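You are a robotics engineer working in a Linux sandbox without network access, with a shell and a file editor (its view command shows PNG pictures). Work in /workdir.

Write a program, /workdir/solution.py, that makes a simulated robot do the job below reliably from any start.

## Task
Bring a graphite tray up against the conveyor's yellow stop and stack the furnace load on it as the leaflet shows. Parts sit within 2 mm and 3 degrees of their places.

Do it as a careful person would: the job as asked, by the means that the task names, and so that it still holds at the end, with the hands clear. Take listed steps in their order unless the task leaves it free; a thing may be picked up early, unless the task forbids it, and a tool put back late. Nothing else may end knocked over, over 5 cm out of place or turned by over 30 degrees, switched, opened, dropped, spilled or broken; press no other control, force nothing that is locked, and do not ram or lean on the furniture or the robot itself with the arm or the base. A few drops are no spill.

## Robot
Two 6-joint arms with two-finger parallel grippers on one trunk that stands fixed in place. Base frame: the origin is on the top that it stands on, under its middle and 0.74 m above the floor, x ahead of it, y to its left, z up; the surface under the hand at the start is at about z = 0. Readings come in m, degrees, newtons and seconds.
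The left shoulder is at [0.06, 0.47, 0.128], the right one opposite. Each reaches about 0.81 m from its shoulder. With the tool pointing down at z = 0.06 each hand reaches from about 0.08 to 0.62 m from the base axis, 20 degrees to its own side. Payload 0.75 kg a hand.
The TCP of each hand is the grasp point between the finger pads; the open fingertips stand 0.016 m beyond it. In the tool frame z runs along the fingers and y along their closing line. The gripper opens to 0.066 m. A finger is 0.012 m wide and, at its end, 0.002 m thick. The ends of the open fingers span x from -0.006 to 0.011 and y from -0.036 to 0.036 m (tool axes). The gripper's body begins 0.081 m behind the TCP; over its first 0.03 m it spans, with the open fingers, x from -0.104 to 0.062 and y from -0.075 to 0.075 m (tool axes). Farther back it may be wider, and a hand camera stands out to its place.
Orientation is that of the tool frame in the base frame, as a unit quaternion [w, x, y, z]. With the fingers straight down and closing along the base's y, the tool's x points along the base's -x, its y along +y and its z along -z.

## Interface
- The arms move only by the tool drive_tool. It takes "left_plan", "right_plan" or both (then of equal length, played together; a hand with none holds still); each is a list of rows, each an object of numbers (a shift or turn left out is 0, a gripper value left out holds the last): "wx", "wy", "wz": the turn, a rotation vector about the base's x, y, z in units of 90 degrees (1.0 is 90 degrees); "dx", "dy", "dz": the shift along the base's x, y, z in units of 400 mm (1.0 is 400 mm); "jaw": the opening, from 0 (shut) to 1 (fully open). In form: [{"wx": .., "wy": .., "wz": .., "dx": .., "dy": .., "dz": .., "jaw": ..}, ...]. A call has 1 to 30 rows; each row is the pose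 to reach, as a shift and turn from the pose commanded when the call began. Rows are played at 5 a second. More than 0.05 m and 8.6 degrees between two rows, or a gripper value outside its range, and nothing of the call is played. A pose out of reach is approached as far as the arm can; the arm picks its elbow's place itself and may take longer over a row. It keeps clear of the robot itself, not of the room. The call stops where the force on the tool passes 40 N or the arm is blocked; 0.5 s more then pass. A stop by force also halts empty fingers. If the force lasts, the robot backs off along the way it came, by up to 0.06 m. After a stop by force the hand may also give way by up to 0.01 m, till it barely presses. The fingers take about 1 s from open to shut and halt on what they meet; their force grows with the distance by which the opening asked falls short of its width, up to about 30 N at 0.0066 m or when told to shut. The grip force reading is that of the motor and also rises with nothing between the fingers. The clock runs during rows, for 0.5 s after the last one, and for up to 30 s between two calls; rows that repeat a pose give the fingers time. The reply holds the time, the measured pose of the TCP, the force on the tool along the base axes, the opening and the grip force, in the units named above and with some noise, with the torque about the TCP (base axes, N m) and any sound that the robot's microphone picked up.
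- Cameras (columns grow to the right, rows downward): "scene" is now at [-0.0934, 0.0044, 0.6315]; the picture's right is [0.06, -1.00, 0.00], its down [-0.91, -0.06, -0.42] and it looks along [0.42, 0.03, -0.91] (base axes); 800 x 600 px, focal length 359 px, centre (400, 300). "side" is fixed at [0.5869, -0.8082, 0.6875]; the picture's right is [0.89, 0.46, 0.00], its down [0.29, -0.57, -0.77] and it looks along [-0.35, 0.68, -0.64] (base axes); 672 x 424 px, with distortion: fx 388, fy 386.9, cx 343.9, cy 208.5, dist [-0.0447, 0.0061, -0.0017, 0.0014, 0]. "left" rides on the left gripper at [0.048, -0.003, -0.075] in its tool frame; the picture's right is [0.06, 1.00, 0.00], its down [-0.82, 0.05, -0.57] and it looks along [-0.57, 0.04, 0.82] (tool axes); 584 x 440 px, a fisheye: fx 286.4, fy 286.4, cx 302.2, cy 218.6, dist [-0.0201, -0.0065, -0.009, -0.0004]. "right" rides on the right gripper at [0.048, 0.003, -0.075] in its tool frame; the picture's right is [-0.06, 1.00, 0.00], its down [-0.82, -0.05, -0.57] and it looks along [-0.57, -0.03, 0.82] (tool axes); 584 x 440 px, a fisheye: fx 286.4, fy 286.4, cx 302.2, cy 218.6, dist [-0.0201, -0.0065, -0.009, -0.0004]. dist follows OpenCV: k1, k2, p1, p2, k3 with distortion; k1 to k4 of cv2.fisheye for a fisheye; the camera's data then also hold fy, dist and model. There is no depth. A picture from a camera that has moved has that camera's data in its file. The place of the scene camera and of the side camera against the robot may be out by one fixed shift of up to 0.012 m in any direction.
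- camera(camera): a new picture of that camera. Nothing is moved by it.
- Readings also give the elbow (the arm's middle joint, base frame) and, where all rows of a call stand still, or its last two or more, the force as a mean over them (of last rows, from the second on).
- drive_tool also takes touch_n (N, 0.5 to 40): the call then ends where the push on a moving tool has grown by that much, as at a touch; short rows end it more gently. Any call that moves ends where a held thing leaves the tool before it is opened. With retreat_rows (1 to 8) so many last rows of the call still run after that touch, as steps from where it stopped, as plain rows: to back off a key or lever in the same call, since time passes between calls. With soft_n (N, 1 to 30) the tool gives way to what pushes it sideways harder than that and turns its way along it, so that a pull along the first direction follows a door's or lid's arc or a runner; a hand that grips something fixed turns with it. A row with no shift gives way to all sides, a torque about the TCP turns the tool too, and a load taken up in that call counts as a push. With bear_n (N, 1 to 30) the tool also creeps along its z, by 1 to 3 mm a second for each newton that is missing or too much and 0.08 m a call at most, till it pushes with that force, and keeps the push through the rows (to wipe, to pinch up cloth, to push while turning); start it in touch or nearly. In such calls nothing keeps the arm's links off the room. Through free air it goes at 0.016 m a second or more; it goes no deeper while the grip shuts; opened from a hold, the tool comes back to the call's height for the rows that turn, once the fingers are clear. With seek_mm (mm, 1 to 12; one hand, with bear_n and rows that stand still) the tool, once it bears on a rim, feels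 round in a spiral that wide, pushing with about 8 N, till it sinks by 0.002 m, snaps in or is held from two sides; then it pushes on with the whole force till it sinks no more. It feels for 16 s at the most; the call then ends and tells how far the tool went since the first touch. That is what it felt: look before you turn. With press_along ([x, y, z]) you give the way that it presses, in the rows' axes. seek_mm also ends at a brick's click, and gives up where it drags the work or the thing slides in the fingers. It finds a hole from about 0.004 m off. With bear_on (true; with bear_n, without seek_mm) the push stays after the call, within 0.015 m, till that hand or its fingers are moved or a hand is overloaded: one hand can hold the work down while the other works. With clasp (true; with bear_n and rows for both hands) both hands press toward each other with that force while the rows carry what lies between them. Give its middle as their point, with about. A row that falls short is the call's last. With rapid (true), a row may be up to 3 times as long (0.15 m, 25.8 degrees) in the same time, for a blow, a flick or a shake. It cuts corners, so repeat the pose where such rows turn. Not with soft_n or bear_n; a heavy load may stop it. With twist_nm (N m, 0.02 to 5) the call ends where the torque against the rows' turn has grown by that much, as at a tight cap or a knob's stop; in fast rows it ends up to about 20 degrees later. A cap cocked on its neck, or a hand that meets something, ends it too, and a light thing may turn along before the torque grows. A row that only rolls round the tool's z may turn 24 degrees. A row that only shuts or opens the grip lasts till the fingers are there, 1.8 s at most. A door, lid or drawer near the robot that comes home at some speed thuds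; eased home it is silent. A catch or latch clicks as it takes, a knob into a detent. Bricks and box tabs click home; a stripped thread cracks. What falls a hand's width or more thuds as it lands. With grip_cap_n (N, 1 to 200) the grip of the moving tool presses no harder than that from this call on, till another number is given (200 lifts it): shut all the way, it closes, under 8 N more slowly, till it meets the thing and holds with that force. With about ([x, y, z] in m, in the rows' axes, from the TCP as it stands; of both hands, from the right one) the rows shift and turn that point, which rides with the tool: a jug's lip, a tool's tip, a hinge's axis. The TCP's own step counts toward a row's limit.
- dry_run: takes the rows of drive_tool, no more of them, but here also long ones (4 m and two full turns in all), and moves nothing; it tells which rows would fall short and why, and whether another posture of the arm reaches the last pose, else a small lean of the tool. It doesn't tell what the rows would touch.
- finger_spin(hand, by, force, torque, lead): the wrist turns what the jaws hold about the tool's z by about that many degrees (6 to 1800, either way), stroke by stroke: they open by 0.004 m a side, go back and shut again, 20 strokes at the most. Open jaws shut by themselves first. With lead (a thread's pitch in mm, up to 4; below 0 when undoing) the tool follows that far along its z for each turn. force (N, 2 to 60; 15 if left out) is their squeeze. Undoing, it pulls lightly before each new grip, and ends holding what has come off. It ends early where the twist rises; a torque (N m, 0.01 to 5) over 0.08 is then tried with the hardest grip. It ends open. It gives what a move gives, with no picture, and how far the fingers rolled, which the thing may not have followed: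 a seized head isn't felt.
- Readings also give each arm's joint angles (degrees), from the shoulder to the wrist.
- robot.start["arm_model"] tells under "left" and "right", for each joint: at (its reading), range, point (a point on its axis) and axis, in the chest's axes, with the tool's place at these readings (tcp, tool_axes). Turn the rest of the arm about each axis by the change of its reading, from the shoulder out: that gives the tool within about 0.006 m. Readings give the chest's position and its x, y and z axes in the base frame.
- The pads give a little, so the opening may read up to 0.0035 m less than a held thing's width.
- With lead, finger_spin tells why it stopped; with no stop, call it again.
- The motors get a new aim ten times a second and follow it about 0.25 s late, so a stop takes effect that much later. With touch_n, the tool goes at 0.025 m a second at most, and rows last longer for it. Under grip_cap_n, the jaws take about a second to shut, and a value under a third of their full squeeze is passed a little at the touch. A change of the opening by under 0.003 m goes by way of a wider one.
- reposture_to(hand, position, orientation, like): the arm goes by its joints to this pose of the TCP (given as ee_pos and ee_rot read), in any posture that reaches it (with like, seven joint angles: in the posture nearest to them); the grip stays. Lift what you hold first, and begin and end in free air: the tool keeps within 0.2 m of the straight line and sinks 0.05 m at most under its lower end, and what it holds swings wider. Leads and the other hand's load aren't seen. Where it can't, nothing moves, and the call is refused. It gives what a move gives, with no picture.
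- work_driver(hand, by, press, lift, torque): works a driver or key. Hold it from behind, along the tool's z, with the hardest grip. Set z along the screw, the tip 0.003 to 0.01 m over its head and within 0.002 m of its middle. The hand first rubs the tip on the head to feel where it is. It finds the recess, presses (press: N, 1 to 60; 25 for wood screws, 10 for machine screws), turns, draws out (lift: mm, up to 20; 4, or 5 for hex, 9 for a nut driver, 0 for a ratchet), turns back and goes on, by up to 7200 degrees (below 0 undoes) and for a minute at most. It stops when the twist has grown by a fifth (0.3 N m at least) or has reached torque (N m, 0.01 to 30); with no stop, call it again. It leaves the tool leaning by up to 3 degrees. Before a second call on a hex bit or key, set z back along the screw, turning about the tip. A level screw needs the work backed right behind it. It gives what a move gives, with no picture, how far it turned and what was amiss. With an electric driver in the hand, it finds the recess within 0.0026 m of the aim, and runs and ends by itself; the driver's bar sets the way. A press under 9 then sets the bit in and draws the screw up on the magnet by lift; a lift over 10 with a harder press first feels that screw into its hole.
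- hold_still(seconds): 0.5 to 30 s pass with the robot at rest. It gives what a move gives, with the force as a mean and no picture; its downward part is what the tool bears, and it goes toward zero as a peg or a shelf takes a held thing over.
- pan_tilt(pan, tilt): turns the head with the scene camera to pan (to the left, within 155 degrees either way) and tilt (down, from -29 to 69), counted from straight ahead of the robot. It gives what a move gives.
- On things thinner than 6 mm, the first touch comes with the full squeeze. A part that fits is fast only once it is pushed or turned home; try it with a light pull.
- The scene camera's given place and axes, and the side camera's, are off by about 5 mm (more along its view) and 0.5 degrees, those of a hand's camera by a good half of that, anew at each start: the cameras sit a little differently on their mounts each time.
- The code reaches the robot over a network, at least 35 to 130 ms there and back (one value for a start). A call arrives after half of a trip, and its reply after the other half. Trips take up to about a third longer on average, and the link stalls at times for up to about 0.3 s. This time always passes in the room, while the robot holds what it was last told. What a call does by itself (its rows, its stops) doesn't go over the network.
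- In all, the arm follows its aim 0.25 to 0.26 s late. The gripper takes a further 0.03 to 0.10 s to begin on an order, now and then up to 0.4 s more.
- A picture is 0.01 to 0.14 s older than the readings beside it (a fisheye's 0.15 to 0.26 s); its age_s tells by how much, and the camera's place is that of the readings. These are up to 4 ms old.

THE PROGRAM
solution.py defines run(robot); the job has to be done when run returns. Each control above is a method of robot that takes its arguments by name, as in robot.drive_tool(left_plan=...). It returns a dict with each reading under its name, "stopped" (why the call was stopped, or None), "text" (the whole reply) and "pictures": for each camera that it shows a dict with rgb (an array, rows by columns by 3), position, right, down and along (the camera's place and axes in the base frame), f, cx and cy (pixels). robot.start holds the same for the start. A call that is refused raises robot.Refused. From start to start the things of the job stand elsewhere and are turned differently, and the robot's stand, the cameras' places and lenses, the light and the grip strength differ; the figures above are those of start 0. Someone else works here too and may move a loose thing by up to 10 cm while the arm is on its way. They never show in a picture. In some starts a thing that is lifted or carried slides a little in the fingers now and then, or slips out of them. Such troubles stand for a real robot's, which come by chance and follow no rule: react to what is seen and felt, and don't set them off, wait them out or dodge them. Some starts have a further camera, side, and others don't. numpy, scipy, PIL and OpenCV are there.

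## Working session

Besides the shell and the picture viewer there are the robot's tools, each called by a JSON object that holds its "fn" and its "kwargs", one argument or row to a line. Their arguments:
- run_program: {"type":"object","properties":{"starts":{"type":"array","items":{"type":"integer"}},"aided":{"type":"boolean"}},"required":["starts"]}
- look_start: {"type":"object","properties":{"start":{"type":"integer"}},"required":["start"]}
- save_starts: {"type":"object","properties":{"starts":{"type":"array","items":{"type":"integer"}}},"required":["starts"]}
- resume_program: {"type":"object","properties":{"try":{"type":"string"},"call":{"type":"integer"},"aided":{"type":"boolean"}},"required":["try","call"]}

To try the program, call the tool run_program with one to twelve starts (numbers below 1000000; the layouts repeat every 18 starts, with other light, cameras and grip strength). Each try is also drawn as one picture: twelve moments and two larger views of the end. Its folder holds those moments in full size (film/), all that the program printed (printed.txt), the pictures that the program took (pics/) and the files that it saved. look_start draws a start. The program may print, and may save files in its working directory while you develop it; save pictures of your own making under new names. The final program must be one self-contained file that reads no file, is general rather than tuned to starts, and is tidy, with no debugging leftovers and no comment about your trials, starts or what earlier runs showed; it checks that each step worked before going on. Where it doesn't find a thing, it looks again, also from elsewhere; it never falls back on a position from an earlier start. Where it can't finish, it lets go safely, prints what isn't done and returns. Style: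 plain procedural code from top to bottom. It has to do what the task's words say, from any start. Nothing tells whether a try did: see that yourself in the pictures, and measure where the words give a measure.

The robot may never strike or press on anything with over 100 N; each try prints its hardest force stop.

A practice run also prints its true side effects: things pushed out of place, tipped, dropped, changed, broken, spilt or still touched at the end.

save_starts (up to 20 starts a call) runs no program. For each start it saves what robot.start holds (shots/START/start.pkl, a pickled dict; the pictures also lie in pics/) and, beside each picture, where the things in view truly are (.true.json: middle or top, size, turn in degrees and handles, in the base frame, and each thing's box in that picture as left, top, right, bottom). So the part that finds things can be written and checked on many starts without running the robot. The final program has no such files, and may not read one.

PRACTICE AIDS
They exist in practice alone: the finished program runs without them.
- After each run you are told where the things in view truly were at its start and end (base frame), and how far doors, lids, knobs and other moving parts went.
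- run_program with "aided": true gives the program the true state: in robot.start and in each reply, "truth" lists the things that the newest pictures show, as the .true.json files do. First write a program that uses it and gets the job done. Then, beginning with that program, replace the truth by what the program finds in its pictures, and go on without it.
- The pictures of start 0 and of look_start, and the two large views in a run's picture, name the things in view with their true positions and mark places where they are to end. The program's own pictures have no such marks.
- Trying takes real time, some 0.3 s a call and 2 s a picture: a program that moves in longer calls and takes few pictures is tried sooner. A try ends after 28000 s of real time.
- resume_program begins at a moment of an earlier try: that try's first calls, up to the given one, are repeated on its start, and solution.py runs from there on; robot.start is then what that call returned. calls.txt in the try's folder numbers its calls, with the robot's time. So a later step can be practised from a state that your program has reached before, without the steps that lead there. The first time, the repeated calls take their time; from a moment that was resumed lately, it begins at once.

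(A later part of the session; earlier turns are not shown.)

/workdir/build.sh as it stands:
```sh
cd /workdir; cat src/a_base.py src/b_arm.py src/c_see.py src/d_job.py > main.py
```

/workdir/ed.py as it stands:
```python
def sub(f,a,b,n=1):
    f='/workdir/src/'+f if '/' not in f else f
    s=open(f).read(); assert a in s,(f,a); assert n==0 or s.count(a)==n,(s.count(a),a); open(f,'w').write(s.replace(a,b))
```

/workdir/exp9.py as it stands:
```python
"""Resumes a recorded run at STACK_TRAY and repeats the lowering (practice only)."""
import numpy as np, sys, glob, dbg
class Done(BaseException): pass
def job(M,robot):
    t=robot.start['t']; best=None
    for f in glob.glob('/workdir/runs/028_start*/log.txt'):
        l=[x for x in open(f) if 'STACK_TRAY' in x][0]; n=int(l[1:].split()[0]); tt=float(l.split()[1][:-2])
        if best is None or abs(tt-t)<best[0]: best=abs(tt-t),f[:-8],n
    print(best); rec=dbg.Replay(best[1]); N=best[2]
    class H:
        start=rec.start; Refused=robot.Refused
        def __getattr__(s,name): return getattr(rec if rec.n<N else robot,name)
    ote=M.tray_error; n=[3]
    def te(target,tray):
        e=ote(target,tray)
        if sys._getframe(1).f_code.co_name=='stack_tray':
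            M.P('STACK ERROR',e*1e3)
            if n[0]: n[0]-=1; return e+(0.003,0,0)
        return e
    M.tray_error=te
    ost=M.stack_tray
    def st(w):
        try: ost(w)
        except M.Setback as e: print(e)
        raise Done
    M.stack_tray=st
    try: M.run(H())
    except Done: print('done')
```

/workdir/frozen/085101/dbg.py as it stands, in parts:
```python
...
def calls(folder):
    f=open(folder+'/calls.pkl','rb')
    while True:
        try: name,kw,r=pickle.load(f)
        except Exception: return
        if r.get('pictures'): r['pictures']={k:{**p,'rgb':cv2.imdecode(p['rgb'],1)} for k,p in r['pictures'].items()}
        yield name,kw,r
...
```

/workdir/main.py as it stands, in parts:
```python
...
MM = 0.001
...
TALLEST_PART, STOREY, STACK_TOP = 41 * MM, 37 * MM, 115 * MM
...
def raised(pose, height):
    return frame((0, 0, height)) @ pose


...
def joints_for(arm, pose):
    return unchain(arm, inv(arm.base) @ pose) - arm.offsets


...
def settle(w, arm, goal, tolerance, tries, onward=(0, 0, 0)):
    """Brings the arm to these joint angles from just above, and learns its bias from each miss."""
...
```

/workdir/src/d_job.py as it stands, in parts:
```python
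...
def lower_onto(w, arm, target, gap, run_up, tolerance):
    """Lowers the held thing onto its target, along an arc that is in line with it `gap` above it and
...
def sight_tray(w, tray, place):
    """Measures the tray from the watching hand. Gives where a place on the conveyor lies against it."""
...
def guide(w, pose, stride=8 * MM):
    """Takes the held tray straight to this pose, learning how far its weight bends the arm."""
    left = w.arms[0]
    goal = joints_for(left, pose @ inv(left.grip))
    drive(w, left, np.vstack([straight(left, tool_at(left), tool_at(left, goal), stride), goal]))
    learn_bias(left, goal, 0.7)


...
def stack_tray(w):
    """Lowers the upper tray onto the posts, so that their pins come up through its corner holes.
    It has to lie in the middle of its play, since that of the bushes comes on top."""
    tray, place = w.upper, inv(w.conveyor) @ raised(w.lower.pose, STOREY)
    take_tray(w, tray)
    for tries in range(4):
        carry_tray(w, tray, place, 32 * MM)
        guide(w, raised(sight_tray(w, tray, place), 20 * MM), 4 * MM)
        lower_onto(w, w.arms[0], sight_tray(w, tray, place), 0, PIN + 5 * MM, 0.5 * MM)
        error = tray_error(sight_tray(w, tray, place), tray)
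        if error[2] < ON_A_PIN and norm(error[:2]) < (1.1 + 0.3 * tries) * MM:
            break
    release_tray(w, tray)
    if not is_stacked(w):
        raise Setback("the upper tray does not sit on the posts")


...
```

```bash
cd /workdir; grep "SIGHT\|STACK ERROR\|LOWERED tray\|TRAY SET" runs/029_start99/log.txt | tail -18 | sed 's/tool \[[^]]*\]//' | cut -c1-130; grep -n "sight ring \[48.  0.\]\|INSPECT\|LOWERED ring\|STACK_TRAY\|Setback\|PICK.*ring" runs/028_start99/log.txt | cut -c1-150
```

```text
[21 818s] SIGHT [-0.04  0.36  1.25] [0.27 0.41 0.24]  F [-3.7, 7.5, 0.7] ([300, 29, 98], 0, -90.0)
[21 818s] STACK ERROR [0.47 0.64 2.22]
[24 823s] SIGHT [ 1.59  1.93 34.06] [0.52 0.59 0.11]  F [6.1, -10.3, -3.8] ([301, 31, 131], 0, -90.0)
[26 825s] SIGHT [ 0.19 -0.7  22.  ] [-0.14 -0.5  -0.68]  F [2.3, -3.8, -3.1] ([300, 28, 118], 1, -91.0)
[29 833s] LOWERED tray [0.96 0.16 1.31] lean [-0.31  0.68] tool 11 F [-2.6, 4.9, 2.8]
[30 833s] SIGHT [-0.1   0.56  1.44] [0.34 0.52 0.33]  F [-2.6, 4.9, 2.8] ([300, 29, 98], 0, -90.0)
[30 833s] STACK ERROR [0.7  0.95 2.66]
[33 838s] SIGHT [ 2.33  2.32 34.05] [1.21 1.15 0.25]  F [1.8, -1.2, -8.1] ([302, 31, 131], 1, -90.0)
[35 841s] SIGHT [ 0.22 -1.02 20.96] [ 0.02 -0.52 -0.61]  F [5.2, -9.5, -4.0] ([300, 28, 117], 1, -91.0)
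[38 849s] LOWERED tray [-0.18 -0.37  1.16] lean [-0.59  0.68] tool 11 F [-3.7, 7.0, 2.4]
[39 849s] SIGHT [-0.69 -0.17  0.74] [0.16 0.54 0.24]  F [-3.7, 7.0, 2.4] ([299, 28, 98], 0, -90.0)
[39 849s] STACK ERROR [1.12 0.44 1.66]
[42 854s] SIGHT [ 1.78  1.22 35.83] [0.34 0.64 0.07]  F [4.9, -10.0, -3.4] ([301, 30, 133], 0, -90.0)
[44 857s] SIGHT [-0.74 -0.75 22.73] [-0.11 -0.49 -0.41]  F [2.7, -3.5, -3.0] ([299, 28, 119], 1, -90.0)
[47 865s] LOWERED tray [-0.39  0.08  1.01] lean [-0.58  0.49] tool 11 F [-4.0, 8.2, 5.4]
[48 865s] SIGHT [-0.91  0.54  0.62] [0.11 0.45 0.3 ]  F [-4.0, 8.2, 5.4] ([299, 29, 98], 0, -90.0)
[48 865s] STACK ERROR [1.45 0.88 1.34]
[53 871s] TRAY SET [ -0.96 122.46  90.36] [0.07 0.56 0.3 ] ([299, 29, 98], 0, -90.0)
98:[89 196s] PICK right ring(329,-163,6 lean 0 to 49) ([326, -164, 7], 0, -3.0)
115:[105 236s] LOWERED ring [0.51 0.21 0.  ] lean [0.35 0.13] tool 25 F [-0.5, 0.2, 6.3]
120:[110 241s] PICK right ring(331,-225,8 lean 0 to 133) ([326, -225, 7], 0, -143.0)
136:[128 282s] LOWERED ring [-0.2   0.42 -0.14] lean [ 0.16 -0.04] tool 15 F [-1.5, -5.9, 3.3]
141:[133 288s] PICK right ring(418,-289,8 lean 0 to 151) ([412, -292, 7], 0, -156.0)
157:[150 328s] LOWERED ring [-0.01 -0.75 -0.44] lean [0.57 0.19] tool 15 F [-4.8, -7.4, 4.2]
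161:[155 334s]   sight ring [48.  0.] pic 155 sight 1.00 match 0.82 lean 0.9 T ([348, 28, 57], 0, -136.0)
162:[155 334s] PICK right ring(187,-170,6 lean 0 to 116) ([183, -169, 7], 0, -61.0)
178:[172 370s] LOWERED ring [ 0.13 -0.76  0.14] lean [ 0.03 -0.02] tool 6 F [-2.7, -6.9, 3.3]
183:[177 375s] PICK right ring(223,-259,7 lean 0 to 72) ([219, -260, 7], 0, -54.0)
199:[192 405s] LOWERED ring [ 0.91 -0.56 -0.7 ] lean [0.24 0.06] tool 5 F [-2.7, -5.1, 5.8]
204:[197 410s] PICK right ring(132,-277,7 lean 0 to 110) ([128, -274, 7], 0, -75.0)
220:[213 443s] LOWERED ring [ 0.09 -0.64 -0.5 ] lean [0.44 0.23] tool 6 F [-2.9, -6.8, 7.2]
225:[218 448s] INSPECT
230:[220 451s]   sight ring [48.  0.] pic 220 sight 1.00 match 0.88 lean 1.0  ([348, 28, 57], 0, -136.0)
233:[222 453s]   sight ring [48.  0.] pic 222 sight 1.00 match 0.81 lean 0.6 T ([348, 28, 57], 0, -136.0)
241:[224 456s] INSPECTED [True, True, True, True, True, True]
325:Setback: the tray cannot be made out.
363:[342 699s] INSPECT
368:[344 702s]   sight ring [48.  0.] pic 344 sight 1.00 match 0.87 lean 0.7  ([348, 28, 57], 0, -136.0)
371:[346 704s]   sight ring [48.  0.] pic 346 sight 0.85 match 0.86 lean 2.2 T ([348, 28, 57], 0, -136.0)
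401:[359 733s] INSPECTED [True, True, True, True, True, True, True, True, True, True]
408:[362 746s] STACK_TRAY
464:Setback: the upper tray does not sit on the posts.
484:[432 876s] INSPECT
490:[435 886s]   sight ring [48.  0.] pic 435 sight 1.00 match 0.84 lean 0.4 T ([348, 28, 57], 0, -136.0)
508:[443 899s] INSPECTED [True, True, True, True, True, True, True, True, True, True]
515:[446 910s] STACK_TRAY
601:Setback: the right arm was stopped (stopped in row 12 (right hand): the held thing left the tool; the commanded pose is now the measured one).
700:[629 1292s] INSPECT
726:[639 1309s] INSPECTED [True, False, True, True, True, True]
738:Setback: the bush has slipped out of the left hand.
753:Setback: the bush has slipped out of the left hand.
800:[703 1431s] INSPECT
811:[707 1436s] INSPECTED [True, True, True, True, True, True]
```

```bash
cd /workdir; python - <<'E'
import dbg,numpy as np
last=None
for i,(n,kw,r) in enumerate(dbg.calls('runs/029_start99')):
    T=r.get('truth')
    if T and r.get('pictures'):
        o=[(t['name'].split()[-1],[round(v*1000) for v in t['centre']],t['tilt'],t['yaw']) for t in T if ('ring' in t['name'] and abs(t['centre'][0]-.348)<.005 and abs(t['centre'][1]-.028)<.01) or 'tray' in t['name']]
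        print(i,n,round(r['t'],1),o)
    else: print(i,n,round(r['t'],1),r['left_ft_force'])
E
```

```text
0 start 744.0 [('tray', [301, 30, 60], 0, -90.0), ('tray', [300, 398, 60], 0, -91.0), ('ring', [348, 27, 59], 6, -126.0)]
1 drive_tool 775.8 [1.3, -0.5, -1.1]Traceback (most recent call last):
  File "<stdin>", line 7, in <module>
KeyError: 't'
```

```bash
cd /workdir; cat > tmp/e18.py <<'E'
import sys; sys.path.insert(0,'/workdir')
from ed import sub
sub('src/d_job.py','''    tray, place = w.upper, inv(w.conveyor) @ raised(w.lower.pose, STOREY)
''','''    left, tray, place = w.arms[0], w.upper, inv(w.conveyor) @ raised(w.lower.pose, STOREY)
''')
sub('src/d_job.py','''        guide(w, raised(sight_tray(w, tray, place), 20 * MM), 4 * MM)
        lower_onto(w, w.arms[0], sight_tray''','''        settle(w, left, joints_for(left, raised(sight_tray(w, tray, place), 20 * MM) @ inv(left.grip)), 1.5 * MM, 3)
        lower_onto(w, left, sight_tray''')
E
python tmp/e18.py; sh build.sh; sed -n '/^def stack_tray/,/^def is_stacked/p' main.py; sh mk.sh exp9.py
```

```text
def stack_tray(w):
    """Lowers the upper tray onto the posts, so that their pins come up through its corner holes.
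    It has to lie in the middle of its play, since that of the bushes comes on top."""
    left, tray, place = w.arms[0], w.upper, inv(w.conveyor) @ raised(w.lower.pose, STOREY)
    take_tray(w, tray)
    for tries in range(4):
        carry_tray(w, tray, place, 32 * MM)
        settle(w, left, joints_for(left, raised(sight_tray(w, tray, place), 20 * MM) @ inv(left.grip)), 1.5 * MM, 3)
        lower_onto(w, left, sight_tray(w, tray, place), 0, PIN + 5 * MM, 0.5 * MM)
        error = tray_error(sight_tray(w, tray, place), tray)
        if error[2] < ON_A_PIN and norm(error[:2]) < (1.1 + 0.3 * tries) * MM:
            break
    release_tray(w, tray)
    if not is_stacked(w):
        raise Setback("the upper tray does not sit on the posts")


def is_stacked(w):
```

{"fn": "resume_program", "kwargs": {
  "try": "028_start99",
  "call": 362,
  "aided": true
}}

```text
start 99: the program ran to its end; ended at 884 s after 56 calls; force stops 0; side effects: none; picture: runs/030_start99/film.png
truly, at the start (base frame, m): pocketed graphite tray middle [0.3, 0.115, 0.06], turned -89.0 degrees; pocketed graphite tray middle [0.3, 0.398, 0.06], turned -91.0 degrees; thick iron ring middle [0.183, -0.169, 0.007], turned -61.0 degrees; flanged iron bush middle [0.482, -0.263, 0.011], turned 53.0 degrees; thick iron ring middle [0.219, -0.26, 0.007], turned -54.0 degrees; flanged iron bush middle [0.172, 0.052, 0.011], turned 2.0 degrees; thick iron ring middle [0.128, -0.274, 0.007], turned -75.0 degrees; flanged iron bush middle [0.125, -0.089, 0.011], turned 154.0 degrees; thick iron ring middle [0.326, -0.164, 0.007], turned -3.0 degrees; flanged iron bush middle [0.507, -0.119, 0.011], turned -123.0 degrees; thick iron ring middle [0.326, -0.225, 0.007], turned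 -143.0 degrees; flanged iron bush middle [0.302, -0.435, 0.011], turned 177.0 degrees; thick iron ring middle [0.412, -0.292, 0.007], turned -156.0 degrees; flanged iron bush middle [0.022, -0.329, 0.011], turned -140.0 degrees; ceramic post middle [0.172, -0.371, 0.02], turned 124.0 degrees; ceramic post middle [0.452, -0.43, 0.02], turned 116.0 degrees
truly, at the end (base frame, m): pocketed graphite tray middle [0.301, 0.03, 0.06], turned -90.0 degrees; pocketed graphite tray middle [0.3, 0.029, 0.098], turned -90.0 degrees; thick iron ring middle [0.253, 0.029, 0.057], turned -53.0 degrees; flanged iron bush middle [0.482, -0.263, 0.011], turned 53.0 degrees; thick iron ring middle [0.349, -0.029, 0.057], turned -47.0 degrees; flanged iron bush middle [0.172, 0.052, 0.011], turned 2.0 degrees; thick iron ring middle [0.252, -0.03, 0.057], turned -82.0 degrees; flanged iron bush middle [0.125, -0.089, 0.011], turned 154.0 degrees; thick iron ring middle [0.349, 0.087, 0.057], turned 13.0 degrees; flanged iron bush middle [0.507, -0.119, 0.011], turned -123.0 degrees; thick iron ring middle [0.253, 0.088, 0.057], turned -119.0 degrees; flanged iron bush middle [0.302, -0.435, 0.011], turned 177.0 degrees; thick iron ring middle [0.348, 0.027, 0.059], turned -126.0 degrees; flanged iron bush middle [0.022, -0.329, 0.011], turned -140.0 degrees; ceramic post middle [0.234, -0.075, 0.07], turned 155.0 degrees; ceramic post middle [0.366, -0.075, 0.07], turned -167.0 degrees
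[56 884s] TRAY SET [ -0.12 122.61  90.78] [0.22 0.63 0.55] ([300, 29, 98], 0, -90.0)
done
```

{"fn": "resume_program", "kwargs": {
  "try": "028_start96",
  "call": 411,
  "aided": true
}}

```text
start 96: the program ran to its end; ended at 1011 s after 58 calls; force stops 0; side effects: none; picture: runs/031_start96/film.png
truly, at the start (base frame, m): pocketed graphite tray middle [0.3, 0.165, 0.06], turned -89.0 degrees; pocketed graphite tray middle [0.3, 0.448, 0.06], turned -91.0 degrees; thick iron ring middle [0.164, -0.14, 0.007], turned 0.0 degrees; flanged iron bush middle [0.113, -0.024, 0.011], turned -4.0 degrees; thick iron ring middle [0.257, -0.268, 0.007], turned 164.0 degrees; flanged iron bush middle [0.361, -0.222, 0.011], turned 177.0 degrees; thick iron ring middle [0.115, -0.191, 0.007], turned -107.0 degrees; flanged iron bush middle [0.33, -0.275, 0.011], turned 175.0 degrees; thick iron ring middle [0.161, -0.063, 0.007], turned 177.0 degrees; flanged iron bush middle [0.045, -0.112, 0.011], turned -19.0 degrees; thick iron ring middle [0.329, -0.087, 0.007], turned -149.0 degrees; flanged iron bush middle [0.388, -0.128, 0.011], turned 84.0 degrees; thick iron ring middle [0.359, -0.398, 0.007], turned 113.0 degrees; flanged iron bush middle [0.495, -0.123, 0.011], turned 45.0 degrees; ceramic post middle [0.069, -0.204, 0.02], turned 75.0 degrees; ceramic post middle [0.046, -0.298, 0.02], turned -39.0 degrees
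truly, at the end (base frame, m): pocketed graphite tray middle [0.3, 0.079, 0.06], turned -90.0 degrees; pocketed graphite tray middle [0.3, 0.078, 0.098], turned -91.0 degrees; thick iron ring middle [0.252, 0.138, 0.057], turned 31.0 degrees; flanged iron bush middle [0.113, -0.024, 0.011], turned -4.0 degrees; thick iron ring middle [0.253, 0.08, 0.057], turned -173.0 degrees; flanged iron bush middle [0.361, -0.222, 0.011], turned 177.0 degrees; thick iron ring middle [0.348, 0.021, 0.057], turned -106.0 degrees; flanged iron bush middle [0.33, -0.275, 0.011], turned 175.0 degrees; thick iron ring middle [0.349, 0.137, 0.057], turned -99.0 degrees; flanged iron bush middle [0.045, -0.112, 0.011], turned -19.0 degrees; thick iron ring middle [0.253, 0.021, 0.057], turned -158.0 degrees; flanged iron bush middle [0.388, -0.128, 0.011], turned 84.0 degrees; thick iron ring middle [0.348, 0.078, 0.057], turned 166.0 degrees; flanged iron bush middle [0.495, -0.123, 0.011], turned 45.0 degrees; ceramic post middle [0.378, 0.175, 0.063], turned 88.0 degrees; ceramic post middle [0.234, -0.025, 0.07], turned -69.0 degrees
the upper tray does not sit on the posts
done
```

```bash
cd /workdir; for r in runs/030_* runs/031_*; do echo $r; grep -v "^\[0 " $r/log.txt | grep "SIGHT\|STACK ERROR\|LOWERED tray\|TRAY SET\|Error\|Setback" | sed 's/tool \[[^]]*\]//; s/F \[[^]]*\]//' | cut -c1-110; done
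```

```text
runs/030_start99
Setback: the tray cannot be made out.
[16 811s] SIGHT [-0.39  1.61 26.18] [0.58 0.24 0.45]   ([300, 30, 124], 1, -90.0)
[19 817s] SIGHT [ 0.96 -0.69 20.22] [-0.03 -0.42  0.15]   ([301, 28, 117], 0, -90.0)
[23 828s] LOWERED tray [ 0.51 -0.14  0.25] lean [-0.13  0.53] tool 10 
[24 828s] SIGHT [-0.39  0.27  1.02] [0.18 0.42 0.29]   ([300, 29, 98], 0, -90.0)
[24 828s] STACK ERROR [0.91 0.6  1.84]
[27 833s] SIGHT [ 2.57  1.7  32.6 ] [0.54 0.32 0.13]   ([302, 31, 130], 0, -90.0)
[30 839s] SIGHT [ 0.24 -1.14 21.95] [-0.26 -0.51 -0.45]   ([300, 28, 119], 1, -91.0)
[32 845s] LOWERED tray [0.7  0.09 0.69] lean [-0.19  0.67] tool 10 
[33 845s] SIGHT [-0.07  0.56  1.15] [0.3  0.51 0.06]   ([300, 29, 98], 0, -90.0)
[33 845s] STACK ERROR [0.18 0.63 2.29]
[36 850s] SIGHT [ 3.04  2.81 33.44] [0.79 0.66 0.26]   ([303, 31, 130], 1, -90.0)
[39 856s] SIGHT [-0.13 -1.93 22.19] [-0.68 -0.66 -0.51]   ([299, 27, 119], 1, -91.0)
[41 862s] LOWERED tray [0.7  0.29 1.14] lean [-0.18  0.55] tool 10 
[42 862s] SIGHT [-0.2   0.84  1.19] [0.3  0.52 0.34]   ([300, 30, 98], 0, -90.0)
[42 862s] STACK ERROR [0.82 1.24 2.34]
[45 867s] SIGHT [ 1.9   2.58 31.28] [1.45 0.77 0.16]   ([302, 31, 128], 1, -90.0)
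[48 873s] SIGHT [-0.41 -1.31 22.72] [-0.52 -0.6   0.02]   ([299, 28, 119], 1, -90.0)
[50 878s] LOWERED tray [0.95 0.31 0.86] lean [-0.25  0.71] tool 11 
[51 878s] SIGHT [-0.04  0.66  1.19] [0.39 0.56 0.57]   ([300, 29, 98], 0, -90.0)
[51 878s] STACK ERROR [1.08 1.33 2.56]
[56 884s] TRAY SET [ -0.12 122.61  90.78] [0.22 0.63 0.55] ([300, 29, 98], 0, -90.0)
runs/031_start96
Setback: the tray cannot be made out.
[18 936s] SIGHT [-1.18  0.69 25.89] [ 0.74  0.49 -0.09]   ([299, 79, 123], 1, -90.0)
[20 940s] SIGHT [ 0.28 -0.85 19.96] [ 0.03 -0.31 -0.05]   ([300, 78, 117], 0, -90.0)
[22 945s] LOWERED tray [ 0.63 -1.41  3.93] lean [-0.45  1.33] tool 11 
[23 945s] SIGHT [ 0.47 -0.88  4.4 ] [ 1.38 -0.24 -0.53]   ([301, 78, 101], 1, -91.0)
[23 945s] STACK ERROR [1.43 1.53 7.18]
[26 950s] SIGHT [ 2.18  0.75 36.02] [ 0.95  0.47 -0.12]   ([302, 80, 133], 1, -90.0)
[28 954s] SIGHT [-1.13 -0.69 23.71] [-0.57 -0.3  -0.04]   ([298, 78, 120], 1, -90.0)
[32 965s] LOWERED tray [ 1.49 -1.    3.83] lean [-1.01  1.1 ] tool 13 
[33 965s] SIGHT [ 0.92 -0.94  4.54] [ 1.04 -0.61 -0.83]   ([301, 78, 100], 1, -91.0)
[33 965s] STACK ERROR [2.43 1.93 7.12]
[36 970s] SIGHT [-0.13  0.43 36.58] [ 0.88  0.7  -0.29]   ([299, 79, 133], 1, -90.0)
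[39 976s] SIGHT [-0.   -0.3  20.79] [-0.32 -0.32 -0.03]   ([300, 79, 117], 1, -90.0)
[42 984s] LOWERED tray [ 2.16 -1.74  8.4 ] lean [-1.48  1.66] tool 15 
[43 984s] SIGHT [ 0.93 -1.7   5.35] [ 0.99 -0.46 -0.25]   ([302, 78, 100], 2, -91.0)
[43 984s] STACK ERROR [1.37 2.01 7.68]
[46 989s] SIGHT [ 1.87  0.98 37.29] [1.03 1.09 0.33]   ([301, 80, 134], 1, -90.0)
[49 996s] SIGHT [ 0.02 -0.48 20.87] [ 0.09 -0.08 -0.01]   ([299, 79, 117], 1, -90.0)
[52 1004s] LOWERED tray [ 1.72 -0.85  3.97] lean [-1.7   1.51] tool 16 
[53 1004s] SIGHT [ 0.96 -0.86  4.93] [ 0.69 -0.86 -0.64]   ([301, 78, 100], 2, -91.0)
[53 1004s] STACK ERROR [2.13 1.63 7.17]
[58 1010s] TRAY SET [  0.63 118.51  93.91] [ 0.73 -0.51 -0.88] ([300, 78, 98], 0, -91.0)
```

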